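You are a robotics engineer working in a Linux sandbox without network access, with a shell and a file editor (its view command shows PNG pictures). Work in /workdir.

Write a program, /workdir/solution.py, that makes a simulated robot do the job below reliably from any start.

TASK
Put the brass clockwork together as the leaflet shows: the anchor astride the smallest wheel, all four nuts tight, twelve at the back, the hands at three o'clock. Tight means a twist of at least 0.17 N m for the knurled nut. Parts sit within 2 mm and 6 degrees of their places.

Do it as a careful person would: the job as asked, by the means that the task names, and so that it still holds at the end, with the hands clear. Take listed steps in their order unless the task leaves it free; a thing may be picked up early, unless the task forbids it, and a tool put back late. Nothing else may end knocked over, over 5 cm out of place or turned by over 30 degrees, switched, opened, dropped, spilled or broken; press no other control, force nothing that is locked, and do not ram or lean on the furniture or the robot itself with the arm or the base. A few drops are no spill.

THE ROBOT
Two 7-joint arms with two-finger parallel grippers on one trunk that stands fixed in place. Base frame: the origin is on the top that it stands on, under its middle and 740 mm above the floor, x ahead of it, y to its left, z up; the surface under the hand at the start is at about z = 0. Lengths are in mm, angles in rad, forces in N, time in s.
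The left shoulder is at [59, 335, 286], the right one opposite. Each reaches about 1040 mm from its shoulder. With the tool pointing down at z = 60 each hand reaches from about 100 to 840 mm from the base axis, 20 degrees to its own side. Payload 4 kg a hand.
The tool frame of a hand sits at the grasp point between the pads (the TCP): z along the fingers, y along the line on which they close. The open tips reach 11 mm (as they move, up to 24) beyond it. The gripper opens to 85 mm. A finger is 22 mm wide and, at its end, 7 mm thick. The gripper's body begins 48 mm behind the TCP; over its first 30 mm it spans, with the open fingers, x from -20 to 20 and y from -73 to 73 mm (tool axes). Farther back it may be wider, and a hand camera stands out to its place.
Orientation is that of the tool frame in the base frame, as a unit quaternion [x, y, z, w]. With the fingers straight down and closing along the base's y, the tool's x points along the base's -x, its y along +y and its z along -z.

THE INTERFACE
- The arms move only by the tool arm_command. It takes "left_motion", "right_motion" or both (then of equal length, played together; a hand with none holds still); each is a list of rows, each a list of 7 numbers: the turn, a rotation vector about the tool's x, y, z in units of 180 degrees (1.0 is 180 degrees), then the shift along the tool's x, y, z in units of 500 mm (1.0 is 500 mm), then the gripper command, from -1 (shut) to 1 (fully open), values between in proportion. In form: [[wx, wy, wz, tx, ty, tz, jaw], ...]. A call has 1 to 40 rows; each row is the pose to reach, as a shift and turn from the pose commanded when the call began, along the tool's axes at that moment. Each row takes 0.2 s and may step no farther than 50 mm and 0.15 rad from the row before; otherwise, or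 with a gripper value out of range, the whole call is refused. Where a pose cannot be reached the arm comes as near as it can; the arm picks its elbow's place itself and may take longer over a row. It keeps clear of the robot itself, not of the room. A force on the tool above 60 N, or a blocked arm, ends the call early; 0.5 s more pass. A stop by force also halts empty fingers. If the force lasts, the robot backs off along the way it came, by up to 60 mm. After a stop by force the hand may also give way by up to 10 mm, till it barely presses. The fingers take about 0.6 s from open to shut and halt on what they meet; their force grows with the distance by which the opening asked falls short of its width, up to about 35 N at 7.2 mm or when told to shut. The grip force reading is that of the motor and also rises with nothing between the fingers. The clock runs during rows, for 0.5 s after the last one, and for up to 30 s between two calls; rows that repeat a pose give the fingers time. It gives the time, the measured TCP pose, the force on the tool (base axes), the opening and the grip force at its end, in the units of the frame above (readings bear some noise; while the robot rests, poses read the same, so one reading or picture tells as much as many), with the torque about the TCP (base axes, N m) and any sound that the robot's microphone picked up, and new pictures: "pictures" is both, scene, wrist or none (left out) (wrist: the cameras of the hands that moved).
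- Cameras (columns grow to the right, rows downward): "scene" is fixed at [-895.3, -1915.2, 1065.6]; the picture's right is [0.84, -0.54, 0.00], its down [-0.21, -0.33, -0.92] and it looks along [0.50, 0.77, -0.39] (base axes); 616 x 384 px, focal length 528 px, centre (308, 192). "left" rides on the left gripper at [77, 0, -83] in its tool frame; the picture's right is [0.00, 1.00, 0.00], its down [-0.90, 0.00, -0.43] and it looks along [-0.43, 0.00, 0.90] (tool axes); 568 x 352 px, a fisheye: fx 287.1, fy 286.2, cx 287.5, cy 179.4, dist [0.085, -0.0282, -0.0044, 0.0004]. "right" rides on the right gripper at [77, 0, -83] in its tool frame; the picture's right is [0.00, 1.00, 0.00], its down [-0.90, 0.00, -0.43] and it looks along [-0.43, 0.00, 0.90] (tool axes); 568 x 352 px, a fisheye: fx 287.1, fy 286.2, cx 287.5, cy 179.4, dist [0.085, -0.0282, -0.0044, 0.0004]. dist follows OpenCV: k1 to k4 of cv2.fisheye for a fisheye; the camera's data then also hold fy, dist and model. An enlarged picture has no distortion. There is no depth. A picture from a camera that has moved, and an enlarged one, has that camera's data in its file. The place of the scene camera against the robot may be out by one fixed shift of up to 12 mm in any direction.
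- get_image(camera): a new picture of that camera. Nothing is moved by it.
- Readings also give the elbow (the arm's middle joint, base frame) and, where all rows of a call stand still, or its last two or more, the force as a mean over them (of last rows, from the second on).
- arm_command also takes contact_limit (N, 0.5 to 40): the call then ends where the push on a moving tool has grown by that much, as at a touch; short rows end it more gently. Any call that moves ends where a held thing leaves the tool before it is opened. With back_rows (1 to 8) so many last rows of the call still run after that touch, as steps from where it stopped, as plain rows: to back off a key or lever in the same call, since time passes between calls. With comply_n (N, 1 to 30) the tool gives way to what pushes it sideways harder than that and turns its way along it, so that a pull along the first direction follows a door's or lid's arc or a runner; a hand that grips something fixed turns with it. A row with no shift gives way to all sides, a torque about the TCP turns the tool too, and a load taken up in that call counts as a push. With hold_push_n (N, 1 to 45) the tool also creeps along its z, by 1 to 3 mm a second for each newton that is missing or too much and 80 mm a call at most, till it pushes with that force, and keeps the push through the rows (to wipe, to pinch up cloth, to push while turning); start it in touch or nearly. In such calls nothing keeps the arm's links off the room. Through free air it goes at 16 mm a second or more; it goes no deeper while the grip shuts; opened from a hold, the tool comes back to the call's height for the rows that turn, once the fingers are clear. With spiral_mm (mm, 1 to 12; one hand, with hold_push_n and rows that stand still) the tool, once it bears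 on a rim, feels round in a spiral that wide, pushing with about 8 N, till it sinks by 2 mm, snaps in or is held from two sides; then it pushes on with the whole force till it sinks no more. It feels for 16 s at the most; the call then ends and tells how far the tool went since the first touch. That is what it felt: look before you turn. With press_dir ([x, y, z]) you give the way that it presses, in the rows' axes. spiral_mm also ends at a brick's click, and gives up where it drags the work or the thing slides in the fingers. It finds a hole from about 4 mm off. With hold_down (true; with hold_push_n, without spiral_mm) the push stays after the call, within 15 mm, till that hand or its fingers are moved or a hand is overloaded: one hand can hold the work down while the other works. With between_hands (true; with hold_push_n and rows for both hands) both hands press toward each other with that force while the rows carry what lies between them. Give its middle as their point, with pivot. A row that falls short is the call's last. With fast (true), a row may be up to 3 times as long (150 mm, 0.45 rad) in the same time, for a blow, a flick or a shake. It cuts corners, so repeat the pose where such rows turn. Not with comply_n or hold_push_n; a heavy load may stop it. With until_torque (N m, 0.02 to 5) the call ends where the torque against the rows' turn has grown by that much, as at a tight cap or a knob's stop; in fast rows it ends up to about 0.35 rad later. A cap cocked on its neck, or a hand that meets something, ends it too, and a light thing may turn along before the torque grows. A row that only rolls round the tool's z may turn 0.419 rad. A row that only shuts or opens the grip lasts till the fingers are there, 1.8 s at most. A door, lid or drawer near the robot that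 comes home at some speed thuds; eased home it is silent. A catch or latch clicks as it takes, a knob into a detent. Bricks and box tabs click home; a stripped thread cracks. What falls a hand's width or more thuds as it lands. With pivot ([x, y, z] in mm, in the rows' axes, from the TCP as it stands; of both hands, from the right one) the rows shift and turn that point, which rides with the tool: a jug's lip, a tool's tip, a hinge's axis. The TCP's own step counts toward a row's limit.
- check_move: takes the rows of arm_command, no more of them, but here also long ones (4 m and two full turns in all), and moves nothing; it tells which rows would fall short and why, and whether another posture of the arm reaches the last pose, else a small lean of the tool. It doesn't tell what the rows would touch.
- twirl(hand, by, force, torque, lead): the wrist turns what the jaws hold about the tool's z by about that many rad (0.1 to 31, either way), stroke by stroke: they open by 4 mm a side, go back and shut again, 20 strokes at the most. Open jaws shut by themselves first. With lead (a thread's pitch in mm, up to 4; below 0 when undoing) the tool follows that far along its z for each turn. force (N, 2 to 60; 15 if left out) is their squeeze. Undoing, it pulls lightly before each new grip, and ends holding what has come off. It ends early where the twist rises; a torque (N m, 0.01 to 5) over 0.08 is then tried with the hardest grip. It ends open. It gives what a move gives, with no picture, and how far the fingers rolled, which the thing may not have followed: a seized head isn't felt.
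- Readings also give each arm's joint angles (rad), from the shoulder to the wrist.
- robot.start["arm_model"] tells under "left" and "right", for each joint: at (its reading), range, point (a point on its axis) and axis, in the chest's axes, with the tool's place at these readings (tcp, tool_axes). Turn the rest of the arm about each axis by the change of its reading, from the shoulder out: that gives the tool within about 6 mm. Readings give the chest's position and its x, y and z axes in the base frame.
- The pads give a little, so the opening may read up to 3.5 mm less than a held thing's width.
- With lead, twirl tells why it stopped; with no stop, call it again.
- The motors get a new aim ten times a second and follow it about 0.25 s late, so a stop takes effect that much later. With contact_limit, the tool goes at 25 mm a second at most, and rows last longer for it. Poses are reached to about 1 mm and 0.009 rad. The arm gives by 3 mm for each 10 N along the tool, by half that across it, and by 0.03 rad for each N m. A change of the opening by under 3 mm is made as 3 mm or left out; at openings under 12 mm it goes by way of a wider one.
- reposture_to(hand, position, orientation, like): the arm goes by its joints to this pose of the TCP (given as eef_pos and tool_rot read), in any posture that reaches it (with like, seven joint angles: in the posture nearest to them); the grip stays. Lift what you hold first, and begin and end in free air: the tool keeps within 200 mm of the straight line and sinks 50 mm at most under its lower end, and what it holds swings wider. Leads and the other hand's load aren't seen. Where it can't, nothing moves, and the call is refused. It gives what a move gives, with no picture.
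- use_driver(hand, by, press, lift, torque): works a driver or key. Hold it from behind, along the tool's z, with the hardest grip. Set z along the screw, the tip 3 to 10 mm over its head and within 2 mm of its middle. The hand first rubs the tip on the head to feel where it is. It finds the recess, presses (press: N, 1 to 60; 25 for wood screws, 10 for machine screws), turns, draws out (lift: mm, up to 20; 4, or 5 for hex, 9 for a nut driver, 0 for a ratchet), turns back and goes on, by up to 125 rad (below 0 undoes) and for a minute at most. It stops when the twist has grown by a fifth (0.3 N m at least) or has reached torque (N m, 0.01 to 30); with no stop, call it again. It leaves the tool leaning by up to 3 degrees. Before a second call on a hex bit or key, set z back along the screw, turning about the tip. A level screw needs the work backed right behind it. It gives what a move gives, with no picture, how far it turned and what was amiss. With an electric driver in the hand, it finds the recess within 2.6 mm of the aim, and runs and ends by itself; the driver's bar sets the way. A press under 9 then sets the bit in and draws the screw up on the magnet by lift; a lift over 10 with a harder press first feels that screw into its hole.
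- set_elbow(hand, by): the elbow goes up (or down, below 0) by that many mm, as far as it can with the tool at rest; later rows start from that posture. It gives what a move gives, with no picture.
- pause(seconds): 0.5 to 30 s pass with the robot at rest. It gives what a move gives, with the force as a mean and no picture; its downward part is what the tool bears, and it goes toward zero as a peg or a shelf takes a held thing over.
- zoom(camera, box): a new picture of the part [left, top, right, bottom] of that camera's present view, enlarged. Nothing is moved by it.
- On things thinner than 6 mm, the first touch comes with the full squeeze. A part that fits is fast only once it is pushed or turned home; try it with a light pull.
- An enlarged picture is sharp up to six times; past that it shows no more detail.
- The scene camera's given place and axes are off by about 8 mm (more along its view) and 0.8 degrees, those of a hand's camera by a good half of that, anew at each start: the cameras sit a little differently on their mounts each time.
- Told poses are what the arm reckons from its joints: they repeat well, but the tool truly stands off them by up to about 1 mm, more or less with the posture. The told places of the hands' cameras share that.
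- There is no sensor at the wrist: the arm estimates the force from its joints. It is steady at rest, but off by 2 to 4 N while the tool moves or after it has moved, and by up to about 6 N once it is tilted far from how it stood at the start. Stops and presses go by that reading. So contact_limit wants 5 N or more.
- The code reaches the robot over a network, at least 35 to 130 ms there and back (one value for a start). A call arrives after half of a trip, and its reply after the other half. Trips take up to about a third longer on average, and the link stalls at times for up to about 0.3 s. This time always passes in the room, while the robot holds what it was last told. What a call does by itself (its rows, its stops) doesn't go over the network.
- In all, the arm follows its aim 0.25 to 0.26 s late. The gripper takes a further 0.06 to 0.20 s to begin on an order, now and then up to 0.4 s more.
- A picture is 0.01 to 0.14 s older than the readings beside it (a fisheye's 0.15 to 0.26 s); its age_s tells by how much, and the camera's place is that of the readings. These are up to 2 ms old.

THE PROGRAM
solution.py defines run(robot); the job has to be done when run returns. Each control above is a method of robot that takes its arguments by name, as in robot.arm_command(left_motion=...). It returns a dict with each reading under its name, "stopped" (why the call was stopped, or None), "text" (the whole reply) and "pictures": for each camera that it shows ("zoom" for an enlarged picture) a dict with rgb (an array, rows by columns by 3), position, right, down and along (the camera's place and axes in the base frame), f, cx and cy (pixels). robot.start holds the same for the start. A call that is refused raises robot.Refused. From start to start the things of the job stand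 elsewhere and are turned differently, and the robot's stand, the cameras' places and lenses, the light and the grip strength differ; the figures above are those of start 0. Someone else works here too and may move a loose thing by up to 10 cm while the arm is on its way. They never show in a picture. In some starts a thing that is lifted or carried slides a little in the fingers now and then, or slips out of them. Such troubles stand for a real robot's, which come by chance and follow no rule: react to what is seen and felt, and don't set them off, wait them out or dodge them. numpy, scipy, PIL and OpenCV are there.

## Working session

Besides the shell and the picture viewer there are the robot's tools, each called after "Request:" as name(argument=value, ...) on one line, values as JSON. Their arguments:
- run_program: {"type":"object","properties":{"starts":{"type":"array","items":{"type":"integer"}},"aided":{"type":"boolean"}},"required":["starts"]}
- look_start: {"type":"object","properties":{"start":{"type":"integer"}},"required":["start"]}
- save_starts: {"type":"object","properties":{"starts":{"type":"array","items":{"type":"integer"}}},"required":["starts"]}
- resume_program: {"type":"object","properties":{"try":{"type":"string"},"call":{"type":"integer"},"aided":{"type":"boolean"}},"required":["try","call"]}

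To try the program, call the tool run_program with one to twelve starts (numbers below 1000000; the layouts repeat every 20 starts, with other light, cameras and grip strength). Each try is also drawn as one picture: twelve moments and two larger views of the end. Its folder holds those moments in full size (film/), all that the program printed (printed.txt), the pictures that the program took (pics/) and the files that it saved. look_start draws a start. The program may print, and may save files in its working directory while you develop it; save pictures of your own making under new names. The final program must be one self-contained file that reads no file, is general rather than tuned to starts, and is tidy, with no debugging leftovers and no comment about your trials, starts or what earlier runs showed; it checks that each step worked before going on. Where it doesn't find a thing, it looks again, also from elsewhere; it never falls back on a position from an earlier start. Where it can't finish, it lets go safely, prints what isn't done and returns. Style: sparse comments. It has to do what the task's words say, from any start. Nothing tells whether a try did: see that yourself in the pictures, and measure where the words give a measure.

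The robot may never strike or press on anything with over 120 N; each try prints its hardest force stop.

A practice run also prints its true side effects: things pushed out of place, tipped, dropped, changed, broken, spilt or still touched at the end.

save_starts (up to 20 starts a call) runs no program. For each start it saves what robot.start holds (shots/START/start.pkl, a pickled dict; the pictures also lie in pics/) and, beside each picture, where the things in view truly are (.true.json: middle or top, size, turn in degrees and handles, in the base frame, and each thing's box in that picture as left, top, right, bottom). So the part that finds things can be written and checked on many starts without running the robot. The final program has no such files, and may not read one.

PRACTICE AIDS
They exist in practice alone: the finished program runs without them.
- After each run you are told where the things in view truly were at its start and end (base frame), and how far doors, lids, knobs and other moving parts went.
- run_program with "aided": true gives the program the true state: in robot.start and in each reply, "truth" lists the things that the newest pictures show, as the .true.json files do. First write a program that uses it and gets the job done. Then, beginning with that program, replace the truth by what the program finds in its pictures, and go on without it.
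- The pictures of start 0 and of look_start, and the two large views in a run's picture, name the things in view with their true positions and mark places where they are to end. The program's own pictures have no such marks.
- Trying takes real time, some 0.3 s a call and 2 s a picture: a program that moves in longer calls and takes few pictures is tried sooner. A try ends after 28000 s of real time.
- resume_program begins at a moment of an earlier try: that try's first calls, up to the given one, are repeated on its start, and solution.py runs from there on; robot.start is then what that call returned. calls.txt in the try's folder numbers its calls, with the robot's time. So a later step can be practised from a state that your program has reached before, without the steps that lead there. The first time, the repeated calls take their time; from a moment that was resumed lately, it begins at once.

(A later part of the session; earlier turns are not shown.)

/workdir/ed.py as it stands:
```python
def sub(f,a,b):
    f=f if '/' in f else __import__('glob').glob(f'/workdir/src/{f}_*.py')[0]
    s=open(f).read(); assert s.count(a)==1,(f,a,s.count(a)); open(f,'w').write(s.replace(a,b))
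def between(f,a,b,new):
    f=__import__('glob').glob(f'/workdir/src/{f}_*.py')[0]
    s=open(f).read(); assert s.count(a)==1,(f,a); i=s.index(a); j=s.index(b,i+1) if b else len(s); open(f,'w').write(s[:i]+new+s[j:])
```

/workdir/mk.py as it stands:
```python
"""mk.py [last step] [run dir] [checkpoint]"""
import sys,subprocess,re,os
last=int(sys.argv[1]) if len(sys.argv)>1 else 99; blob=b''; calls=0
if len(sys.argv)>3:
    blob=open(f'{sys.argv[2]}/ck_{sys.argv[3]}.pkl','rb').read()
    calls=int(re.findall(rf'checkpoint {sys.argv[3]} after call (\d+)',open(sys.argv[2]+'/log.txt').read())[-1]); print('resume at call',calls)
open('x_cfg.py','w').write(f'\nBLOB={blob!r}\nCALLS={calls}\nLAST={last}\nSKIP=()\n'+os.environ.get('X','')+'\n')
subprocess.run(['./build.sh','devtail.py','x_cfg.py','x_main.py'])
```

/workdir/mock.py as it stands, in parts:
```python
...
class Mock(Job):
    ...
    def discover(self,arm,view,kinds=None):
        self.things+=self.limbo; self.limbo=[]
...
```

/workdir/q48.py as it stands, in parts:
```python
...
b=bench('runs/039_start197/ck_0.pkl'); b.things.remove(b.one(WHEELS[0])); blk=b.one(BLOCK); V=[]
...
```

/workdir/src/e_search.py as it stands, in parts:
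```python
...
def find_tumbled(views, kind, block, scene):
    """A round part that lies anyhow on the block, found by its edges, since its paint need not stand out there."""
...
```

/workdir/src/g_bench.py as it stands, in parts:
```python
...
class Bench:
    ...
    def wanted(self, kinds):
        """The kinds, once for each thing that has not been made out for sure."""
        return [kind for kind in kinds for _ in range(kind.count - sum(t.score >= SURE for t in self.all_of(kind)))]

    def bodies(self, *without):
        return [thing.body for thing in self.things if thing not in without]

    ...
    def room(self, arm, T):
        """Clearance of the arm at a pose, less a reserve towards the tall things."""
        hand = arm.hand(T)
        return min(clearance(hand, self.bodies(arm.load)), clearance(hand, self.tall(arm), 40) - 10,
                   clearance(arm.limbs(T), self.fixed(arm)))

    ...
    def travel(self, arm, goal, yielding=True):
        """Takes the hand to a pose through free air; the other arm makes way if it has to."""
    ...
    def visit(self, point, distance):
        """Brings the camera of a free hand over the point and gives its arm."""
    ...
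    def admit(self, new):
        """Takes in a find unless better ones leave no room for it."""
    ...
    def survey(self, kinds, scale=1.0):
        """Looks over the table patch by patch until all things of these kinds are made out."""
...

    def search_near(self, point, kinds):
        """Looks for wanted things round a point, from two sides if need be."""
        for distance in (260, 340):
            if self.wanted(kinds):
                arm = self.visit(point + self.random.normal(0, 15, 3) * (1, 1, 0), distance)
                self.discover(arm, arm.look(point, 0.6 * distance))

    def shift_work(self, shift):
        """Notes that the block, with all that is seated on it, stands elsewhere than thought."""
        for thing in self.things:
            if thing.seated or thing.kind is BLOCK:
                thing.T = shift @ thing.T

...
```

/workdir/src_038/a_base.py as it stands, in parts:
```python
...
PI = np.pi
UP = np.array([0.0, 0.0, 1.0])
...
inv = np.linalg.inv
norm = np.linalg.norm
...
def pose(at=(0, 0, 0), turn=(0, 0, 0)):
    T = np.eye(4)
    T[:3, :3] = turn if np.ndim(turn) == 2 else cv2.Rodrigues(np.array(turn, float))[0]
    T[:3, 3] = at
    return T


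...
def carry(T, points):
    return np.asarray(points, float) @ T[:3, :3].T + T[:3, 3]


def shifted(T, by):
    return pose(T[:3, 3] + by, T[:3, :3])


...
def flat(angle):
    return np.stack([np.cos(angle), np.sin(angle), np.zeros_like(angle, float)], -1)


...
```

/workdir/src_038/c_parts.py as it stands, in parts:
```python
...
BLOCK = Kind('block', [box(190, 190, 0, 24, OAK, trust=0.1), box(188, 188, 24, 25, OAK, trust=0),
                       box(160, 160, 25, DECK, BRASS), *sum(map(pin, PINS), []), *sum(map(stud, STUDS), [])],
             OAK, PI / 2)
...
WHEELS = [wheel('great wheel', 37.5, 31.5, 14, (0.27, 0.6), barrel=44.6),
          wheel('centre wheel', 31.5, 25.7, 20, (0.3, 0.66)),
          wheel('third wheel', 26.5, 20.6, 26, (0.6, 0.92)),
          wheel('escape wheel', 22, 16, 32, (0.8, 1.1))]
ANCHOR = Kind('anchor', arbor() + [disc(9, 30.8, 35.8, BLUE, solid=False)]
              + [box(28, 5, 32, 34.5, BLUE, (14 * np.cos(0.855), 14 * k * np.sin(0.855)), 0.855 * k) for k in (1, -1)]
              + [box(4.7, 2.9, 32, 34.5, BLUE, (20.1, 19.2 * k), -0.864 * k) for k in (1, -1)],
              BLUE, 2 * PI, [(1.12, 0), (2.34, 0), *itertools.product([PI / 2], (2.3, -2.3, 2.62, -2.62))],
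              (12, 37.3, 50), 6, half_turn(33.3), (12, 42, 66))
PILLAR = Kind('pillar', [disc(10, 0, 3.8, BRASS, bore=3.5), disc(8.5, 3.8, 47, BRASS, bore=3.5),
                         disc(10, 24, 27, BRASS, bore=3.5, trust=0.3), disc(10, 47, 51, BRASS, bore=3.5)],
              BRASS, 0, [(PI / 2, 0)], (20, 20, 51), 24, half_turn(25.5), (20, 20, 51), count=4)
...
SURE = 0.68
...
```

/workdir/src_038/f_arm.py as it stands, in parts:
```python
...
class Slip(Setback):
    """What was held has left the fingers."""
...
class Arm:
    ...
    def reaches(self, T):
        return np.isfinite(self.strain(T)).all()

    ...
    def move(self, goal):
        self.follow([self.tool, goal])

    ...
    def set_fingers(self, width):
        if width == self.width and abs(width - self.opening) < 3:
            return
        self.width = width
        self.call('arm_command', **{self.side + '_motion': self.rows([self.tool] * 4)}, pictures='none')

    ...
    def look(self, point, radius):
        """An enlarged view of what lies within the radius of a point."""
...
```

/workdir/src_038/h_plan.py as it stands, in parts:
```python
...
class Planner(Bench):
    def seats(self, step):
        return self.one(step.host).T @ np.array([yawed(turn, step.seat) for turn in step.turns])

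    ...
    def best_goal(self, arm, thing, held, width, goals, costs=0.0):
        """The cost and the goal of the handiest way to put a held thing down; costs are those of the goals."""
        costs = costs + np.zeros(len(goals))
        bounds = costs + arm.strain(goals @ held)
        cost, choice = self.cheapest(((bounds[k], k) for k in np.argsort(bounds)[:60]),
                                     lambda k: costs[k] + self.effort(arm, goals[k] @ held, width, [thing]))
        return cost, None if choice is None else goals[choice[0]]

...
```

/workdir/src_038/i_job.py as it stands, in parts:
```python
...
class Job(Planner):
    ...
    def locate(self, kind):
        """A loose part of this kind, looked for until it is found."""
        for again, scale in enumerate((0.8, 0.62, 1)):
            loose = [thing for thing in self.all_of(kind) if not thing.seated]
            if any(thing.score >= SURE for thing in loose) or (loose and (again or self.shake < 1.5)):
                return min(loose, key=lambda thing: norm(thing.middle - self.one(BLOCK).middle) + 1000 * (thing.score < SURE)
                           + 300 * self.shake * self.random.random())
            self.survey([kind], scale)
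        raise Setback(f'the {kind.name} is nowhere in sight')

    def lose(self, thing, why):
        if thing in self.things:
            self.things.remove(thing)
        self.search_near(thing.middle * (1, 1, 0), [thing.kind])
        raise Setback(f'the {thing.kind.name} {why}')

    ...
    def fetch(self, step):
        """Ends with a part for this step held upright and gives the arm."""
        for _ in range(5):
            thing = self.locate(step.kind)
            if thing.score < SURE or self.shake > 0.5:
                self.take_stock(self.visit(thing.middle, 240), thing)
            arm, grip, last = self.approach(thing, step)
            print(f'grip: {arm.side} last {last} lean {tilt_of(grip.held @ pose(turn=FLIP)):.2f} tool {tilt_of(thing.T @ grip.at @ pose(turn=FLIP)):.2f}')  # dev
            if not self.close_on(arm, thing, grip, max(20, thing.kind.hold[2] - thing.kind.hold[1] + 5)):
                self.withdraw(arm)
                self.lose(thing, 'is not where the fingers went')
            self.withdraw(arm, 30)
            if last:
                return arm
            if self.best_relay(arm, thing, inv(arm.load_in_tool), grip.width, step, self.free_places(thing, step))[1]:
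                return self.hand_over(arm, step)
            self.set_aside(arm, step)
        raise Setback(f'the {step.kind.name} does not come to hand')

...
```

```bash
cd /workdir && python - <<'E'
from ed import *
import re
between('g','    def search_near','    def shift_work','''    def search_near(self, point, kind):
        """Looks for a wanted part round a point, from two sides if need be."""
        point = point * (1, 1, 0)
        for distance in (260, 340):
            if self.wanted([kind]):
                arm = self.visit(point + self.random.normal(0, 15, 3) * (1, 1, 0), distance)
                self.discover(arm, arm.look(point, 0.6 * distance))
        if norm(point - self.one(BLOCK).middle) < 230:
            self.search_block(kind)

    def search_block(self, kind):
        """Looks from two sides for a wanted round part that may have fallen onto the block."""
        if kind in (*WHEELS, ANCHOR, PILLAR) and self.wanted([kind]):
            block, aside = self.one(BLOCK), 60 * flat(self.random.uniform(0, PI))
            views = [self.visit(block.middle + k * aside, 280).look(block.middle, 135) for k in (1, -1)]
            thing = find_tumbled(views, kind, block, [thing.body for thing in self.things if thing.score >= SURE])
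            if thing:
                self.admit(thing)

''')
s=open('src/i_job.py').read()
print(s.count("self.search_near(thing.middle * (1, 1, 0), [thing.kind])"))
s=s.replace("self.search_near(thing.middle * (1, 1, 0), [thing.kind])","self.search_near(thing.middle, thing.kind)")
open('src/i_job.py','w').write(s)
sub('i',"""            self.survey([kind], scale)
""","""            self.survey([kind], scale)
            self.search_block(kind)
""")
sub('i',"""            if thing.score < SURE or self.shake > 0.5:
""","""            if self.shake > 1:
                arm = self.visit(thing.middle, 420)
                self.discover(arm, arm.look(thing.middle, 260))
            if thing.score < SURE or self.shake > 0.5:
""")
E
grep -n "search_near" src/*.py mock.py; cat mock.py | cut -c1-200 | head -90
cat > q49.py <<'E'
exec(open('q48.py').read().split('def one')[0])
import builtins
def print(*a): builtins.print(*a,flush=True)
t0=time.time(); TW=find_tumbled([V[4][1],V[6][1]],WHEELS[0],blk,b.bodies()).T; print(time.time()-t0)
def one(a):
    i,j,kind=a; t0=time.time(); f=find_tumbled([V[i][1],V[j][1]],kind and [WHEELS[0],WHEELS[2],PILLAR,ANCHOR,WHEELS[3]][kind],blk,b.bodies()+[(WHEELS[0].shape,TW)])
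    print(i,j,kind,'%.0f s'%(time.time()-t0),f)
with Pool(2) as p: p.map(one,[(0,7,1),(1,6,2),(2,6,3),(3,4,4),(4,6,2),(9,7,2),(8,7,3),(10,0,1)])
E
python q49.py
```

```text
3
src/g_bench.py:279:    def search_near(self, point, kind):
src/i_job.py:86:        self.search_near(thing.middle, thing.kind)
src/i_job.py:293:                self.search_near(thing.middle, thing.kind)
src/i_job.py:480:                self.search_near(thing.middle, thing.kind)
"""kinematic mock with perfect vision: mock.py ck.pkl [slip rate] [seed]"""
from dev import *
import dev, sys, time, traceback
LOG=[]
def quiet(*a): LOG.append(' '.join(map(str,a)))
dev.print=quiet
def put(arm,T):
    R=arm.readings; s=arm.side
    R[s+'_eef_pos']=T[:3,3].copy(); R[s+'_tool_rot']=Rotation.from_matrix(T[:3,:3]).as_quat()
    R[s+'_joint angles']=arm.posture(T); R[s+'_elbow']=arm.joints(T)[0]
def call(self,name,**a):
    R=self.readings; s=self.side; reply={'stopped':None,'fingers rolled':16}
    if name=='arm_command':
        rows=a[s+'_motion']; start=self.tool
        P=[start@pose(np.array(r[3:6])*500,np.array(r[:3])*PI) for r in rows]
        for T in P:
            sp=norm(self.joints(T)[1]-self.shoulder)
            if not 235<sp<731: quiet('!! out of reach',s,round(sp),self.polar(T)); break
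        put(self,P[-1]); w=(rows[-1][6]+1)*42.5
        R[s+'_grip_width']=w if w>1 else getattr(self,'mock_width',0)
        R['time']+=0.2*len(rows)+0.5
    elif name=='reposture_to':
        j=np.array(R[s+'_joint angles']); put(self,pose(a['position'],Rotation.from_quat(a['orientation']).as_matrix()))
        R['time']+=1+3*np.abs(j-R[s+'_joint angles']).max()
    elif name=='twirl': reply['stopped']='torque asked for'
    if self.load:
        self.load.T=self.tool@self.load_in_tool
        if self.empty: raise Slip('slip')
    return reply
Arm.call=call
Arm.look=lambda *a:None
def stance_list(kind):
    if kind in WHEELS:
        lv=kind.flip[2,3]/2-1.5; R=kind.radius
        lean=np.arctan2(lv,R-6) if kind is not WHEELS[0] else 0
        return [0,lean,lean,PI-np.arctan2(47-lv,R-6),PI]
    return {ANCHOR:[0,PI/2,PI/2,PI/2,1.12,2.34],PILLAR:[0,PI/2,PI/2],NUT:[0,PI,PI/2],HOUR:[0,0,PI],MINUTE:[0,0,PI]}.get(kind,[0])
class Mock(Job):
    rate=0; limbo=None
    def land(self,thing,tilt,spread):
        k=thing.kind; c=thing.middle*(1,1,0)
        for n in range(400):
            T=yawed(self.rnd.uniform(0,7))@pose(turn=(0,tilt,0))@yawed(self.rnd.uniform(0,7) if k is not ANCHOR else self.rnd.choice([2.3,-2.3,2.62,-2.62]) if tilt==PI/2 else 0)
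            p=c+self.rnd.normal(0,spread+n/4,3)*(1,1,0)
            T=shifted(T,p-carry(T,k.shape.middle)*(1,1,0)+(min(8,self.ground(p))+0.3-lowest([(k.shape,T)]))*UP)
            if self.on_table(p)>40 and clearance([(k.shape,T)],self.bodies(thing)+self.fixed(),1)>0.1: break
        t=Thing(k,T); t.oriented=True; self.limbo.append(t); quiet('landed',k.name,t.middle.round(),'tilt %.2f'%tilt)
    def discover(self,arm,view,kinds=None):
        self.things+=self.limbo; self.limbo=[]
    def sight_work(self,*a): pass
    def examine(self,arm,thing,views,reach=3,either_way=0): thing.oriented=True; thing.score=1; return True
    def gauge(self,arm): return True
    def sight_load(self,a,b): return True
    def sight_seat(self,arm,step): return np.eye(4)
    def sight_block(self,arm): return True
    def lower(self,arm,goal,marks,force=6):
        h=6.4 if arm.load and arm.load.kind is NUT and goal[2,3]>60 else 0
        if not arm.load and force==5: h=-4.5
        arm.move(shifted(goal,h*UP)); return h
    def close_on(self,arm,thing,grip,back):
        arm.mock_width=grip.width-1
        ok=super().close_on(arm,thing,grip,back)
        if self.other(arm).load: quiet('handed over',thing.kind.name,thing.middle.round())
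        elif ok and thing.kind is not BLOCK and self.rnd.random()<self.rate:
            self.withdraw(arm,30); self.land(thing,self.rnd.choice(stance_list(thing.kind)),30); arm.readings[arm.side+'_grip_width']=0; raise Slip('slip')
        return ok
    def let_go(self,arm,thing):
        super().let_go(arm,thing)
        if tilt_of(thing.T)>0.1:
            quiet('tipped at %.2f'%tilt_of(thing.T))
            k=thing.kind; self.land(thing,stance_list(k)[1] if k in WHEELS+[ANCHOR,PILLAR] else 0 if tilt_of(thing.T)<1.15 else PI/2,8)
def load(ck):
    n=int(os.path.dirname(ck).split('start')[-1].split('_')[0]); d=loadr(ck)
    b=Mock(Fake(n)); b.limbo=[]
    for name,T,seated,oriented in d['things']:
        t=Thing(KINDS_[name],T); t.seated,t.oriented=seated,True; b.things.append(t)
    for k in b.wanted([k for k in KINDS if k in PARTS]):
        t=[t for t in tt.things(n%20) if k.name in t['name']][0]; T=yawed(np.radians(t['yaw']))
        if t['tilt']>80: T=yawed(-2.77+PI/2+PI)@pose(turn=(0,PI/2,0))@yawed(-2.62)
        b.things.append(Thing(k,shifted(T,t['centre']-carry(T,k.shape.middle))))
    for t in b.things:
        if t.kind is TRAY and n==76: t.T=yawed(0.07,(300,-15,0))
        if t.kind is TRAY and n==77: t.T=yawed(2.15,(836,87,0))
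    b.outline=d['outline']; b.wall=[(LEAFLET,d['wall']@LEAFLET_LEAN),(WALL,d['wall'])]
    for a in b.arms: put(a,a.tool)
    b.home=b.one(BLOCK).middle
    return b
def play(ck,rate=0,seed=0):
    b=load(ck); b.rate=rate; b.rnd=np.random.default_rng(seed); LOG.clear(); t0=time.time(); end='done'; step=None
    try:
tumbled [(0.73, 0.31, array([532.,  61.,  63.]), 0.66), (0.66, 0.27, array([532.,  61.,  63.]), 0.65), (0.47, 0.16, array([535.,  58.,  67.]), 0.88)]
36.84778809547424
tumbled [(0.49, 0.06, array([449., -58.,  67.]), 1.27), (0.49, 0.06, array([449., -58.,  67.]), 1.27), (0.37, 0.05, array([607., -66.,  70.]), 1.17)]
1 6 2 15 s None
tumbled [(0.45, 0.09, array([467., -53.,  64.]), 1.56), (0.29, 0.05, array([494., -41.,  59.]), 0.71), (0.36, 0.06, array([468., -52.,  49.]), 1.62)]
2 6 3 21 s None
tumbled [(0.49, 0.15, array([529.,  56.,  53.]), 1.98), (0.54, 0.15, array([529.,  55.,  53.]), 1.95), (0.36, 0.08, array([447., -64.,  51.]), 1.61)]
0 7 1 37 s None
tumbled [(0.45, 0.04, array([451., -68.,  59.]), 0.79), (0.45, 0.04, array([451., -68.,  59.]), 0.79), (0.2, 0.03, array([595., -53.,  66.]), 1.5)]
4 6 2 13 s None
tumbled [(0.32, 0.04, array([550., -72.,  73.]), 0.55), (0.5, 0.04, array([538.,  39.,  56.]), 0.53), (0.32, 0.04, array([550., -72.,  73.]), 0.55)]
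9 7 2 12 s None
tumbled [(0.73, 0.15, array([530.,  56.,  50.]), 2.01), (0.73, 0.15, array([530.,  56.,  50.]), 2.01), (0.46, 0.07, array([442., -64.,  73.]), 2.29)]
3 4 4 30 s None
tumbled [(0.67, 0.23, array([528.,  63.,  37.]), 2.01), (0.71, 0.2, array([532.,  54.,  57.]), 2.08), (0.49, 0.1, array([528.,  53.,  58.]), 1.96)]
8 7 3 21 s <dev.Thing object at 0x7f51688e12e0>
tumbled [(0.47, 0.1, array([572., -66.,  81.]), 1.61), (0.34, 0.08, array([453., -60.,  72.]), 1.65), (0.26, 0.06, array([448., -63.,  52.]), 1.57)]
10 0 1 34 s None
```

```bash
cd /workdir && grep -n "def empty" -A4 src/f_arm.py; grep -n "def set_fingers" -A14 src/f_arm.py; grep -n "def call" -A22 src/f_arm.py
cat > x_drop.py <<'E'
_insert = Job.insert; _dropped = set()
def _ins(self, arm, step):
    n = self.steps.index(step); block = self.one(BLOCK)
    seed = int(abs(self.arms[0].robot.start['left_eef_pos'][0]) * 10)
    drops = [(0, 2, 5), (1, 3, 6), (0, 4, 8)][seed % 3]
    if n in drops and n not in _dropped:
        _dropped.add(n); thing = arm.load; rnd = np.random.default_rng(seed + n)
        held = inv(arm.load_in_tool)
        seat = self.best_goal(arm, thing, held, arm.load_width, self.seats(step))[1]
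        for _ in range(30):
            at = carry(block.T, np.r_[rnd.uniform(-70, 70, 2), 108])
            T = pose(at, (seat if seat is not None else thing.T)[:3, :3]) @ held
            if arm.reaches(T) and self.room(arm, T) > 8:
                break
        self.travel(arm, T)
        print('== RELEASE', thing.kind.name, at)
        arm.load = None; arm.set_fingers(50); arm.move(shifted(T, 45 * UP)); arm.load = thing; arm.set_fingers(0)
        raise Slip('released')
    return _insert(self, arm, step)
Job.insert = _ins
E
sed -i 's/    def sight_work(self,\*a): pass/    def sight_work(self,*a): pass\n    def search_block(self,*a): pass/' mock.py
X="TIME_LIMIT=2200
$(cat x_drop.py)" python mk.py 9; python mock.py cks/start105/ck_S.pkl | tail -3
```

```text
77:    def empty(self):
78-        return self.opening < 0.4 * self.load_width
79-
80-    # Shape and reach
81-
255:    def set_fingers(self, width):
256-        if width == self.width and abs(width - self.opening) < 3:
257-            return
258-        self.width = width
259-        self.call('arm_command', **{self.side + '_motion': self.rows([self.tool] * 4)}, pictures='none')
260-
261-    # Looking
262-
263-    def zoom(self, box):
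264-        picture = self.robot.zoom(camera=self.side, box=[float(x) for x in box])['pictures']['zoom']
265-        return View(picture, told_camera(picture) @ self.mount, self.gains, self.hand()[:1])
266-
267-    def look(self, point, radius):
268-        """An enlarged view of what lies within the radius of a point."""
269-        p = carry(inv(self.tool @ self.camera_in_tool @ self.mount), point)
183:    def call(self, name, **arguments):
184-        try:
185-            reply = getattr(self.robot, name)(**arguments)
186-        except self.robot.Refused as refusal:
187-            raise Refusal(f'{name} was refused: {refusal}')
188-        self.readings.update(reply)
189-        if self.load:
190-            self.load.T = self.tool @ self.load_in_tool
191-            if self.empty:
192-                raise Slip(f'the {self.load.kind.name} left the fingers')
193-        return reply
194-
195-    def rows(self, poses):
196-        back, jaw = inv(self.tool), float(np.clip(self.width / 42.5 - 1, -1, 1))
197-        return [[*map(float, np.r_[rotvec(back @ T) / PI, (back @ T)[:3, 3] / 500]), jaw] for T in poses]
198-
199-    def send(self, poses, **options):
200-        """Runs through the poses; gives the reason if something stopped the arm."""
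201-        while poses:
202-            count = 40 if options else 20
203-            batch, poses = poses[:count], poses[count:]
204-            reply = self.call('arm_command', **{self.side + '_motion': self.rows(batch)}, pictures='none', **options)
205-            if reply['stopped']:
## cks/start105/ck_S.pkl done cpu 31 sim 590 relays 1
```

Request:
run_program(starts=[200,201,203,204,205,210])

```text
start 200: the program ran to its end; ended at 815 s after 386 calls; force stops 0; side effects: none; picture: runs/040_start200/film.png
truly, at the start (base frame, mm): movement block middle [331.0, -4.0, 46.0], turned -91.0 degrees; great wheel middle [406.0, 210.0, 33.0], turned 145.0 degrees; centre wheel middle [384.0, 341.0, 33.0], turned -122.0 degrees; third wheel middle [248.0, 155.0, 20.0], turned -113.0 degrees; escape wheel middle [285.0, 252.0, 33.0], turned 20.0 degrees; anchor middle [52.0, 236.0, 25.0], turned -143.0 degrees; pillar middle [149.0, -53.0, 26.0], turned -173.0 degrees; pillar middle [120.0, -379.0, 26.0], turned 42.0 degrees; pillar middle [249.0, -262.0, 26.0], turned 98.0 degrees; pillar middle [341.0, -153.0, 26.0], turned 146.0 degrees; front plate middle [475.0, -246.0, 27.0], turned -80.0 degrees; clock face middle [507.0, 36.0, 7.0], turned -91.0 degrees; hour hand middle [536.0, 142.0, 5.0], turned 94.0 degrees; minute hand middle [520.0, 263.0, 5.0], turned -69.0 degrees; knurled nut middle [93.0, -26.0, 6.0], turned -23.0 degrees; knurled nut middle [90.0, -119.0, 6.0], turned 59.0 degrees
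truly, at the end (base frame, mm): movement block middle [331.0, -4.0, 46.0], turned -91.0 degrees; great wheel middle [297.0, 25.0, 53.0], turned 127.0 degrees; centre wheel middle [331.0, -4.0, 53.0], turned 59.0 degrees; third wheel middle [350.0, -36.0, 53.0], turned -106.0 degrees; escape wheel middle [374.0, -14.0, 53.0], turned 60.0 degrees; anchor middle [379.0, 15.0, 53.0], turned -101.0 degrees; pillar middle [398.0, 61.0, 54.0], turned 171.0 degrees; pillar middle [264.0, -68.0, 54.0], turned 131.0 degrees; pillar middle [266.0, 63.0, 54.0], turned 128.0 degrees; pillar middle [395.0, -70.0, 54.0], turned 113.0 degrees; front plate middle [475.0, -246.0, 27.0], turned -80.0 degrees; clock face middle [507.0, 36.0, 7.0], turned -91.0 degrees; hour hand middle [536.0, 142.0, 5.0], turned 94.0 degrees; minute hand middle [520.0, 263.0, 5.0], turned -69.0 degrees; knurled nut middle [93.0, -26.0, 6.0], turned -23.0 degrees; knurled nut middle [90.0, -119.0, 6.0], turned 59.0 degrees
ALL DONE

start 201: the program ran to its end; ended at 2443 s after 1049 calls; force stops 0; side effects: none; picture: runs/040_start201/film.png
truly, at the start (base frame, mm): movement block middle [279.0, -25.0, 46.0], turned -92.0 degrees; great wheel middle [290.0, 154.0, 33.0], turned -86.0 degrees; centre wheel middle [311.0, 379.0, 25.0], turned -10.0 degrees; third wheel middle [196.0, 136.0, 33.0], turned -86.0 degrees; escape wheel middle [266.0, 253.0, 33.0], turned 111.0 degrees; anchor middle [197.0, 284.0, 33.0], turned 4.0 degrees; pillar middle [138.0, -422.0, 26.0], turned 5.0 degrees; pillar middle [228.0, -181.0, 26.0], turned -154.0 degrees; pillar middle [119.0, 17.0, 26.0], turned -97.0 degrees; pillar middle [464.0, -179.0, 26.0], turned 79.0 degrees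; front plate middle [274.0, -372.0, 24.0], turned 85.0 degrees; clock face middle [455.0, -40.0, 7.0], turned -90.0 degrees; hour hand middle [435.0, 152.0, 5.0], turned -50.0 degrees; minute hand middle [416.0, 274.0, 5.0], turned 9.0 degrees; knurled nut middle [265.0, -234.0, 6.0], turned -177.0 degrees; knurled nut middle [244.0, -326.0, 6.0], turned -88.0 degrees
truly, at the end (base frame, mm): movement block middle [279.0, -25.0, 46.0], turned -92.0 degrees; great wheel middle [246.0, 4.0, 53.0], turned -121.0 degrees; centre wheel middle [279.0, -24.0, 53.0], turned -106.0 degrees; third wheel middle [298.0, -59.0, 53.0], turned -84.0 degrees; escape wheel middle [323.0, -35.0, 53.0], turned -29.0 degrees; anchor middle [328.0, -7.0, 53.0], turned -101.0 degrees; pillar middle [215.0, 42.0, 54.0], turned 109.0 degrees; pillar middle [343.0, -92.0, 54.0], turned -138.0 degrees; pillar middle [236.0, -65.0, 37.0], turned 55.0 degrees; pillar middle [347.0, 40.0, 54.0], turned 107.0 degrees; front plate middle [274.0, -372.0, 24.0], turned 85.0 degrees; clock face middle [454.0, -41.0, 7.0], turned -90.0 degrees; hour hand middle [435.0, 152.0, 5.0], turned -50.0 degrees; minute hand middle [416.0, 274.0, 5.0], turned 9.0 degrees; knurled nut middle [265.0, -234.0, 6.0], turned -177.0 degrees; knurled nut middle [244.0, -326.0, 6.0], turned -88.0 degrees
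GAVE UP pillar time is up

start 203: the program ran to its end; ended at 810 s after 392 calls; force stops 0; side effects: none; picture: runs/040_start203/film.png
truly, at the start (base frame, mm): movement block middle [320.0, 0.0, 46.0], turned -90.0 degrees; great wheel middle [347.0, 183.0, 33.0], turned -85.0 degrees; centre wheel middle [512.0, 250.0, 25.0], turned 129.0 degrees; third wheel middle [159.0, 66.0, 25.0], turned 35.0 degrees; escape wheel middle [247.0, 242.0, 33.0], turned -85.0 degrees; anchor middle [187.0, 417.0, 25.0], turned 113.0 degrees; pillar middle [221.0, -157.0, 26.0], turned -142.0 degrees; pillar middle [166.0, -50.0, 26.0], turned 8.0 degrees; pillar middle [459.0, -80.0, 26.0], turned 168.0 degrees; pillar middle [285.0, -284.0, 26.0], turned 44.0 degrees; front plate middle [477.0, -214.0, 27.0], turned -98.0 degrees; clock face middle [503.0, 11.0, 7.0], turned -88.0 degrees; hour hand middle [442.0, 155.0, 5.0], turned 102.0 degrees; minute hand middle [490.0, 222.0, 5.0], turned -77.0 degrees; knurled nut middle [349.0, -129.0, 6.0], turned 99.0 degrees; knurled nut middle [287.0, -160.0, 6.0], turned 139.0 degrees
truly, at the end (base frame, mm): movement block middle [320.0, 0.0, 46.0], turned -90.0 degrees; great wheel middle [286.0, 28.0, 53.0], turned -15.0 degrees; centre wheel middle [320.0, 0.0, 53.0], turned 75.0 degrees; third wheel middle [340.0, -33.0, 53.0], turned 29.0 degrees; escape wheel middle [364.0, -9.0, 53.0], turned -120.0 degrees; anchor middle [369.0, 19.0, 53.0], turned -100.0 degrees; pillar middle [254.0, 66.0, 54.0], turned -112.0 degrees; pillar middle [386.0, -65.0, 54.0], turned -85.0 degrees; pillar middle [386.0, 67.0, 54.0], turned -177.0 degrees; pillar middle [254.0, -65.0, 54.0], turned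 54.0 degrees; front plate middle [477.0, -214.0, 27.0], turned -98.0 degrees; clock face middle [503.0, 11.0, 7.0], turned -88.0 degrees; hour hand middle [442.0, 155.0, 5.0], turned 102.0 degrees; minute hand middle [490.0, 222.0, 5.0], turned -77.0 degrees; knurled nut middle [349.0, -129.0, 6.0], turned 99.0 degrees; knurled nut middle [287.0, -161.0, 6.0], turned 140.0 degrees
ALL DONE

start 204: the program ran to its end; ended at 858 s after 383 calls; force stops 0; side effects: none; picture: runs/040_start204/film.png
truly, at the start (base frame, mm): movement block middle [320.0, 0.0, 46.0], turned -90.0 degrees; great wheel middle [439.0, 178.0, 25.0], turned 11.0 degrees; centre wheel middle [472.0, 323.0, 25.0], turned 29.0 degrees; third wheel middle [338.0, 153.0, 33.0], turned -52.0 degrees; escape wheel middle [260.0, 265.0, 33.0], turned -90.0 degrees; anchor middle [329.0, 395.0, 25.0], turned 138.0 degrees; pillar middle [173.0, -68.0, 26.0], turned 173.0 degrees; pillar middle [134.0, -15.0, 26.0], turned -85.0 degrees; pillar middle [541.0, -164.0, 26.0], turned -14.0 degrees; pillar middle [274.0, -311.0, 26.0], turned -7.0 degrees; front plate middle [445.0, -309.0, 26.0], turned -102.0 degrees; clock face middle [497.0, 8.0, 7.0], turned -85.0 degrees; hour hand middle [523.0, 181.0, 5.0], turned -160.0 degrees; minute hand middle [573.0, 291.0, 5.0], turned -81.0 degrees; knurled nut middle [215.0, -199.0, 6.0], turned 51.0 degrees; knurled nut middle [306.0, -140.0, 6.0], turned -109.0 degrees
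truly, at the end (base frame, mm): movement block middle [320.0, 0.0, 46.0], turned -90.0 degrees; great wheel middle [285.0, 28.0, 53.0], turned -15.0 degrees; centre wheel middle [320.0, 0.0, 53.0], turned -45.0 degrees; third wheel middle [340.0, -33.0, 53.0], turned -89.0 degrees; escape wheel middle [363.0, -9.0, 53.0], turned -75.0 degrees; anchor middle [368.0, 19.0, 53.0], turned -100.0 degrees; pillar middle [386.0, -65.0, 54.0], turned 98.0 degrees; pillar middle [386.0, 67.0, 54.0], turned -115.0 degrees; pillar middle [253.0, 66.0, 54.0], turned -7.0 degrees; pillar middle [253.0, -66.0, 54.0], turned -126.0 degrees; front plate middle [445.0, -309.0, 26.0], turned -102.0 degrees; clock face middle [497.0, 8.0, 7.0], turned -85.0 degrees; hour hand middle [523.0, 181.0, 5.0], turned -160.0 degrees; minute hand middle [573.0, 291.0, 5.0], turned -81.0 degrees; knurled nut middle [215.0, -199.0, 6.0], turned 51.0 degrees; knurled nut middle [306.0, -140.0, 6.0], turned -109.0 degrees
ALL DONE

start 205: the program ran to its end; ended at 808 s after 378 calls; force stops 0; side effects: none; picture: runs/040_start205/film.png
truly, at the start (base frame, mm): movement block middle [306.0, 14.0, 46.0], turned -90.0 degrees; great wheel middle [413.0, 206.0, 33.0], turned -166.0 degrees; centre wheel middle [347.0, 380.0, 33.0], turned 130.0 degrees; third wheel middle [131.0, 112.0, 25.0], turned 98.0 degrees; escape wheel middle [105.0, 218.0, 25.0], turned -138.0 degrees; anchor middle [250.0, 368.0, 33.0], turned -129.0 degrees; pillar middle [127.0, 40.0, 26.0], turned -48.0 degrees; pillar middle [499.0, -94.0, 26.0], turned 118.0 degrees; pillar middle [399.0, -114.0, 26.0], turned 114.0 degrees; pillar middle [231.0, -217.0, 26.0], turned 12.0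 degrees; front plate middle [435.0, -238.0, 27.0], turned -93.0 degrees; clock face middle [498.0, 0.0, 7.0], turned -92.0 degrees; hour hand middle [507.0, 113.0, 5.0], turned 91.0 degrees; minute hand middle [533.0, 223.0, 5.0], turned 177.0 degrees; knurled nut middle [135.0, -76.0, 6.0], turned 61.0 degrees; knurled nut middle [160.0, -177.0, 6.0], turned 38.0 degrees
truly, at the end (base frame, mm): movement block middle [306.0, 14.0, 46.0], turned -90.0 degrees; great wheel middle [272.0, 41.0, 53.0], turned 136.0 degrees; centre wheel middle [307.0, 13.0, 53.0], turned 15.0 degrees; third wheel middle [327.0, -19.0, 53.0], turned 75.0 degrees; escape wheel middle [350.0, 4.0, 53.0], turned -89.0 degrees; anchor middle [355.0, 34.0, 53.0], turned -99.0 degrees; pillar middle [241.0, -53.0, 54.0], turned 39.0 degrees; pillar middle [240.0, 79.0, 54.0], turned 113.0 degrees; pillar middle [373.0, -51.0, 54.0], turned 41.0 degrees; pillar middle [372.0, 81.0, 54.0], turned 13.0 degrees; front plate middle [435.0, -238.0, 27.0], turned -93.0 degrees; clock face middle [498.0, 0.0, 7.0], turned -92.0 degrees; hour hand middle [507.0, 113.0, 5.0], turned 91.0 degrees; minute hand middle [533.0, 223.0, 5.0], turned 177.0 degrees; knurled nut middle [135.0, -76.0, 6.0], turned 61.0 degrees; knurled nut middle [160.0, -177.0, 6.0], turned 38.0 degrees
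ALL DONE

start 210: the program ran to its end; ended at 877 s after 398 calls; force stops 0; side effects: none; picture: runs/040_start210/film.png
truly, at the start (base frame, mm): movement block middle [299.0, 12.0, 46.0], turned -82.0 degrees; great wheel middle [470.0, 187.0, 25.0], turned 61.0 degrees; centre wheel middle [426.0, 422.0, 25.0], turned -2.0 degrees; third wheel middle [307.0, 190.0, 33.0], turned 93.0 degrees; escape wheel middle [387.0, 299.0, 33.0], turned 158.0 degrees; anchor middle [242.0, 423.0, 25.0], turned -97.0 degrees; pillar middle [105.0, -184.0, 26.0], turned 24.0 degrees; pillar middle [257.0, -320.0, 26.0], turned -108.0 degrees; pillar middle [177.0, -324.0, 26.0], turned -35.0 degrees; pillar middle [184.0, -234.0, 26.0], turned 69.0 degrees; front plate middle [456.0, -246.0, 27.0], turned 178.0 degrees; clock face middle [501.0, 42.0, 7.0], turned 100.0 degrees; hour hand middle [456.0, 214.0, 5.0], turned -74.0 degrees; minute hand middle [469.0, 294.0, 5.0], turned 51.0 degrees; knurled nut middle [171.0, -124.0, 6.0], turned -8.0 degrees; knurled nut middle [263.0, -129.0, 6.0], turned -130.0 degrees
truly, at the end (base frame, mm): movement block middle [299.0, 12.0, 46.0], turned -82.0 degrees; great wheel middle [260.0, 35.0, 53.0], turned 8.0 degrees; centre wheel middle [299.0, 12.0, 53.0], turned -38.0 degrees; third wheel middle [323.0, -18.0, 53.0], turned 37.0 degrees; escape wheel middle [343.0, 8.0, 53.0], turned 128.0 degrees; anchor middle [344.0, 38.0, 53.0], turned -92.0 degrees; pillar middle [242.0, -62.0, 54.0], turned -135.0 degrees; pillar middle [225.0, 68.0, 54.0], turned 16.0 degrees; pillar middle [355.0, 87.0, 54.0], turned -132.0 degrees; pillar middle [373.0, -44.0, 54.0], turned 31.0 degrees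; front plate middle [456.0, -246.0, 27.0], turned 178.0 degrees; clock face middle [501.0, 42.0, 7.0], turned 100.0 degrees; hour hand middle [456.0, 214.0, 5.0], turned -74.0 degrees; minute hand middle [469.0, 294.0, 5.0], turned 51.0 degrees; knurled nut middle [171.0, -124.0, 6.0], turned -8.0 degrees; knurled nut middle [263.0, -129.0, 6.0], turned -130.0 degrees
ALL DONE
```

```bash
cd /workdir && for s in 200 201 203 204 205 210; do echo "=== $s"; grep -E "RELEASE|tumbled|Setback|Giving" runs/040_start$s/log.txt | cut -c1-190 | awk '{k=$3" "$4" "$5" "$6" "$7" "$8; if(k!=p) print; p=k}' | head -28; done
```

```text
=== 200
 239.3   368 == RELEASE centre wheel [364.97  63.39 108.08]
 244.3   372 Setback: the centre wheel left the fingers
 259.3   485 tumbled [(0.84, 0.48, array([362.,  62.,  52.]), 0.68), (0.68, 0.33, array([362.,  62.,  52.]), 0.67), (0.69, 0.34, array([362.,  62.,  52.]), 0.67)]
 382.7   661 == RELEASE escape wheel [329.82  39.   108.04]
 387.8   668 Setback: the escape wheel left the fingers
 406.3   766 tumbled [(0.72, 0.32, array([348.,  50.,  47.]), 1.16), (0.7, 0.31, array([348.,  50.,  47.]), 1.13), (0.71, 0.31, array([348.,  50.,  47.]), 1.16)]
 610.8  1085 == RELEASE pillar [286.83 -25.77 108.38]
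 615.9  1091 Setback: the pillar left the fingers
 642.7  1140 tumbled [(0.77, 0.37, array([288., -26.,  55.]), 0.0), (0.77, 0.37, array([288., -26.,  55.]), 0.0), (0.67, 0.31, array([291., -24.,  56.]), 0.11)]
=== 201
 211.6   317 Setback: the centre wheel left the fingers
 235.7   356 == RELEASE centre wheel [214.29 -29.05 108.  ]
 240.9   361 Setback: the centre wheel left the fingers
 269.1   487 tumbled [(0.77, 0.48, array([214., -29.,  55.]), 0.0), (0.59, 0.26, array([214., -29.,  55.]), 0.01), (0.76, 0.47, array([214., -29.,  55.]), 0.0)]
 391.4   659 == RELEASE escape wheel [323.38 -33.67 107.63]
 396.5   665 Setback: the escape wheel left the fingers
 427.5   772 tumbled [(0.53, 0.17, array([281., -25.,  50.]), 1.54), (0.53, 0.17, array([281., -25.,  50.]), 1.54), (0.46, 0.12, array([281., -25.,  50.]), 1.59)]
 566.6   985 tumbled [(0.45, 0.12, array([279., -22.,  44.]), 1.9), (0.45, 0.12, array([279., -22.,  44.]), 1.9), (0.34, 0.02, array([287., -54.,  67.]), 1.07)]
 628.0  1102 tumbled [(0.54, 0.19, array([283., -25.,  41.]), 1.87), (0.54, 0.19, array([283., -25.,  41.]), 1.87), (0.53, 0.14, array([248.,   9.,  44.]), 1.66)]
 628.0  1102 Setback: the escape wheel is not where it was
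 732.1  1239 Setback: the escape wheel left the fingers
 850.8  1433 tumbled [(0.44, 0.11, array([301., -51.,  66.]), 1.18), (0.42, 0.11, array([301., -51.,  66.]), 1.17), (0.21, 0.08, array([218.,  68.,  66.]), 1.7)]
 949.6  1558 Setback: the escape wheel left the fingers
1009.5  1654 Setback: the anchor left the fingers
1132.6  1830 == RELEASE pillar [301.47 -42.26 107.74]
1137.7  1835 Setback: the pillar left the fingers
1155.6  1870 tumbled [(0.59, 0.15, array([237., -64.,  38.]), 1.57), (0.59, 0.15, array([237., -64.,  38.]), 1.57), (0.41, 0.1, array([238., -62.,  40.]), 1.53)]
1385.4  2178 tumbled [(0.48, 0.12, array([236., -63.,  35.]), 1.51), (0.49, 0.11, array([235., -64.,  36.]), 1.47), (0.48, 0.12, array([236., -63.,  35.]), 1.51)]
1529.1  2351 tumbled [(0.5, 0.13, array([235., -63.,  36.]), 1.6), (0.49, 0.13, array([235., -63.,  36.]), 1.54), (0.5, 0.13, array([235., -63.,  36.]), 1.6)]
1637.7  2475 tumbled [(0.44, 0.13, array([237., -64.,  38.]), 1.57), (0.44, 0.13, array([237., -64.,  38.]), 1.57), (0.45, 0.12, array([238., -64.,  36.]), 1.61)]
1637.7  2475 Setback: the pillar is nowhere in sight
1745.1  2599 tumbled [(0.46, 0.1, array([347.,  39.,  58.]), 0.03), (0.42, 0.1, array([237., -63.,  40.]), 1.46), (0.37, 0.1, array([241., -62.,  48.]), 1.12)]
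1906.2  2777 tumbled [(0.64, 0.18, array([236., -64.,  40.]), 1.57), (0.64, 0.18, array([236., -64.,  40.]), 1.57), (0.61, 0.14, array([343., -92.,  57.]), 0.02)]
2040.1  2915 tumbled [(0.59, 0.17, array([236., -64.,  37.]), 1.6), (0.59, 0.17, array([236., -64.,  37.]), 1.6), (0.58, 0.16, array([236., -64.,  37.]), 1.59)]
2040.1  2915 Setback: the pillar is nowhere in sight
2156.1  3035 tumbled [(0.5, 0.13, array([236., -64.,  37.]), 1.55), (0.5, 0.12, array([236., -64.,  37.]), 1.59), (0.5, 0.12, array([236., -64.,  37.]), 1.59)]
2305.9  3186 tumbled [(0.67, 0.19, array([236., -64.,  39.]), 1.56), (0.66, 0.19, array([236., -64.,  39.]), 1.58), (0.66, 0.19, array([236., -64.,  39.]), 1.58)]
2428.5  3300 tumbled [(0.67, 0.18, array([236., -64.,  40.]), 1.58), (0.67, 0.18, array([236., -64.,  40.]), 1.58), (0.67, 0.18, array([236., -64.,  40.]), 1.58)]
=== 203
 180.9   255 == RELEASE great wheel [312.28  -7.23 107.94]
 186.1   260 Setback: the great wheel left the fingers
 301.2   452 == RELEASE third wheel [259.08  57.24 108.44]
 306.6   457 Setback: the third wheel left the fingers
 329.9   528 tumbled [(0.31, 0.05, array([289.,  32.,  56.]), 1.79), (0.31, 0.05, array([289.,  32.,  56.]), 1.79), (0.13, 0.01, array([359., -94.,  82.]), 0.53)]
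 608.2   944 == RELEASE pillar [370.97 -61.36 108.78]
 613.3   949 Setback: the pillar left the fingers
 624.8   982 tumbled [(0.77, 0.38, array([370., -60.,  54.]), 0.01), (0.75, 0.37, array([370., -60.,  54.]), 0.01), (0.6, 0.27, array([372., -64.,  54.]), 0.2)]
=== 204
 235.9   353 == RELEASE great wheel [383.11 -21.16 107.9 ]
 241.1   358 Setback: the great wheel left the fingers
 270.8   492 tumbled [(0.74, 0.41, array([398.,  -8.,  61.]), 0.69), (0.54, 0.24, array([399.,  -8.,  62.]), 0.69), (0.56, 0.24, array([399.,  -8.,  62.]), 0.69)]
 435.8   787 tumbled [(0.34, 0.04, array([269., 105.,  52.]), 1.48), (0.34, 0.04, array([269., 105.,  52.]), 1.48), (0.12, 0.0, array([247.,  92.,  72.]), 1.82)]
 435.8   787 Setback: the escape wheel is not where it was
 555.3   941 == RELEASE anchor [348.66  48.77 108.33]
 560.3   947 Setback: the anchor left the fingers
 742.6  1240 == RELEASE pillar [334.57 -50.36 108.46]
 747.6  1247 Setback: the pillar left the fingers
=== 205
 236.7   350 == RELEASE centre wheel [274.61 -18.48 107.26]
 241.7   355 Setback: the centre wheel left the fingers
 252.2   451 tumbled [(0.74, 0.48, array([274., -18.,  54.]), 0.01), (0.74, 0.47, array([274., -18.,  54.]), 0.01), (0.74, 0.48, array([274., -18.,  54.]), 0.01)]
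 377.5   625 == RELEASE escape wheel [300.42  56.13 107.83]
 382.8   631 Setback: the escape wheel left the fingers
 408.9   711 tumbled [(0.62, 0.27, array([299.,  55.,  71.]), 0.0), (0.56, 0.23, array([299.,  55.,  70.]), 0.01), (0.54, 0.17, array([298.,  58.,  59.]), 0.18)]
 585.0   960 == RELEASE pillar [259.81  74.19 107.95]
 590.0   966 Setback: the pillar left the fingers
=== 210
 244.7   343 == RELEASE centre wheel [354.81  42.53 108.04]
 250.0   348 Setback: the centre wheel left the fingers
 402.2   609 == RELEASE escape wheel [289.77 -28.64 108.32]
 407.5   614 Setback: the escape wheel left the fingers
 430.5   719 tumbled [(0.85, 0.49, array([290., -30.,  55.]), 0.0), (0.77, 0.39, array([290., -30.,  55.]), 0.01), (0.79, 0.4, array([290., -30.,  55.]), 0.01)]
 615.6   992 == RELEASE pillar [268.83  -7.91 108.27]
 621.0   998 Setback: the pillar left the fingers
 649.5  1056 tumbled [(0.64, 0.2, array([247., -42.,  39.]), 1.55), (0.64, 0.2, array([247., -42.,  39.]), 1.55), (0.39, 0.11, array([250., -44.,  44.]), 1.38)]
```

```bash
cd /workdir && grep -B3 -E "tumbled" runs/040_start201/log.txt | grep -E "search_block|tumbled" | cut -c1-90 | paste - - - | cut -c1-200 | head -20; cat w1.py
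```

```text
 258.0   384    [v045 search_block right]	 269.1   396    [v046 search_block left]	 269.1   487 tumbled [(0.77, 0.48, array([214., -29.,  55.]), 0.0), (0.59, 0.26, array([21
 416.5   693    [v068 search_block left]	 427.5   705    [v069 search_block right]	 427.5   772 tumbled [(0.53, 0.17, array([281., -25.,  50.]), 1.54), (0.53, 0.17, array([2
 551.1   933    [v085 search_block right]	 566.6   951    [v086 search_block left]	 566.6   985 tumbled [(0.45, 0.12, array([279., -22.,  44.]), 1.9), (0.45, 0.12, array([27
 625.9  1058    [v090 search_block left]	 628.0  1062    [v091 search_block left]	 628.0  1102 tumbled [(0.54, 0.19, array([283., -25.,  41.]), 1.87), (0.54, 0.19, array([2
 841.4  1390    [v116 search_block right]	 850.8  1401    [v117 search_block left]	 850.8  1433 tumbled [(0.44, 0.11, array([301., -51.,  66.]), 1.18), (0.42, 0.11, array([3
1153.2  1854    [v165 search_block left]	1155.6  1858    [v166 search_block left]	1155.6  1870 tumbled [(0.59, 0.15, array([237., -64.,  38.]), 1.57), (0.59, 0.15, array([2
1383.3  2162    [v200 search_block left]	1385.4  2165    [v201 search_block left]	1385.4  2178 tumbled [(0.48, 0.12, array([236., -63.,  35.]), 1.51), (0.49, 0.11, array([2
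1514.2  2323    [v224 search_block right]	1529.1  2338    [v225 search_block left]	1529.1  2351 tumbled [(0.5, 0.13, array([235., -63.,  36.]), 1.6), (0.49, 0.13, array([235
1635.5  2461    [v238 search_block right]	1637.7  2464    [v239 search_block right]	1637.7  2475 tumbled [(0.44, 0.13, array([237., -64.,  38.]), 1.57), (0.44, 0.13, array([2
1736.3  2577    [v255 search_block left]	1745.1  2585    [v256 search_block right]	1745.1  2599 tumbled [(0.46, 0.1, array([347.,  39.,  58.]), 0.03), (0.42, 0.1, array([237
1894.8  2753    [v280 search_block right]	1906.2  2763    [v281 search_block left]	1906.2  2777 tumbled [(0.64, 0.18, array([236., -64.,  40.]), 1.57), (0.64, 0.18, array([2
2024.2  2889    [v294 search_block right]	2040.1  2903    [v295 search_block left]	2040.1  2915 tumbled [(0.59, 0.17, array([236., -64.,  37.]), 1.6), (0.59, 0.17, array([23
2144.9  3015    [v311 search_block right]	2156.1  3024    [v312 search_block left]	2156.1  3035 tumbled [(0.5, 0.13, array([236., -64.,  37.]), 1.55), (0.5, 0.12, array([236
2291.2  3164    [v336 search_block right]	2305.9  3174    [v337 search_block left]	2305.9  3186 tumbled [(0.67, 0.19, array([236., -64.,  39.]), 1.56), (0.66, 0.19, array([2
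2417.7  3279    [v350 search_block right]	2428.5  3288    [v351 search_block left]	2428.5  3300 tumbled [(0.67, 0.18, array([236., -64.,  40.]), 1.58), (0.67, 0.18, array([2
from dev import *
import sys
R=sys.argv[1]; ims=[]
for n in sys.argv[2:]:
    b,arm,v=replay(f'runs/{R}/v{int(n):03d}.pkl')
    im=cv2.resize(bgrv(v),(420,420)); cv2.putText(im,f'{n} {v.who}',(4,14),0,0.5,(0,0,255),1); ims.append(im)
mont(ims,'v/a.png',min(4,len(ims)))
```

```bash
cd /workdir && python w1.py 040_start201 68 69 90 91 165 166 280 281
```

```text
(no output)
```

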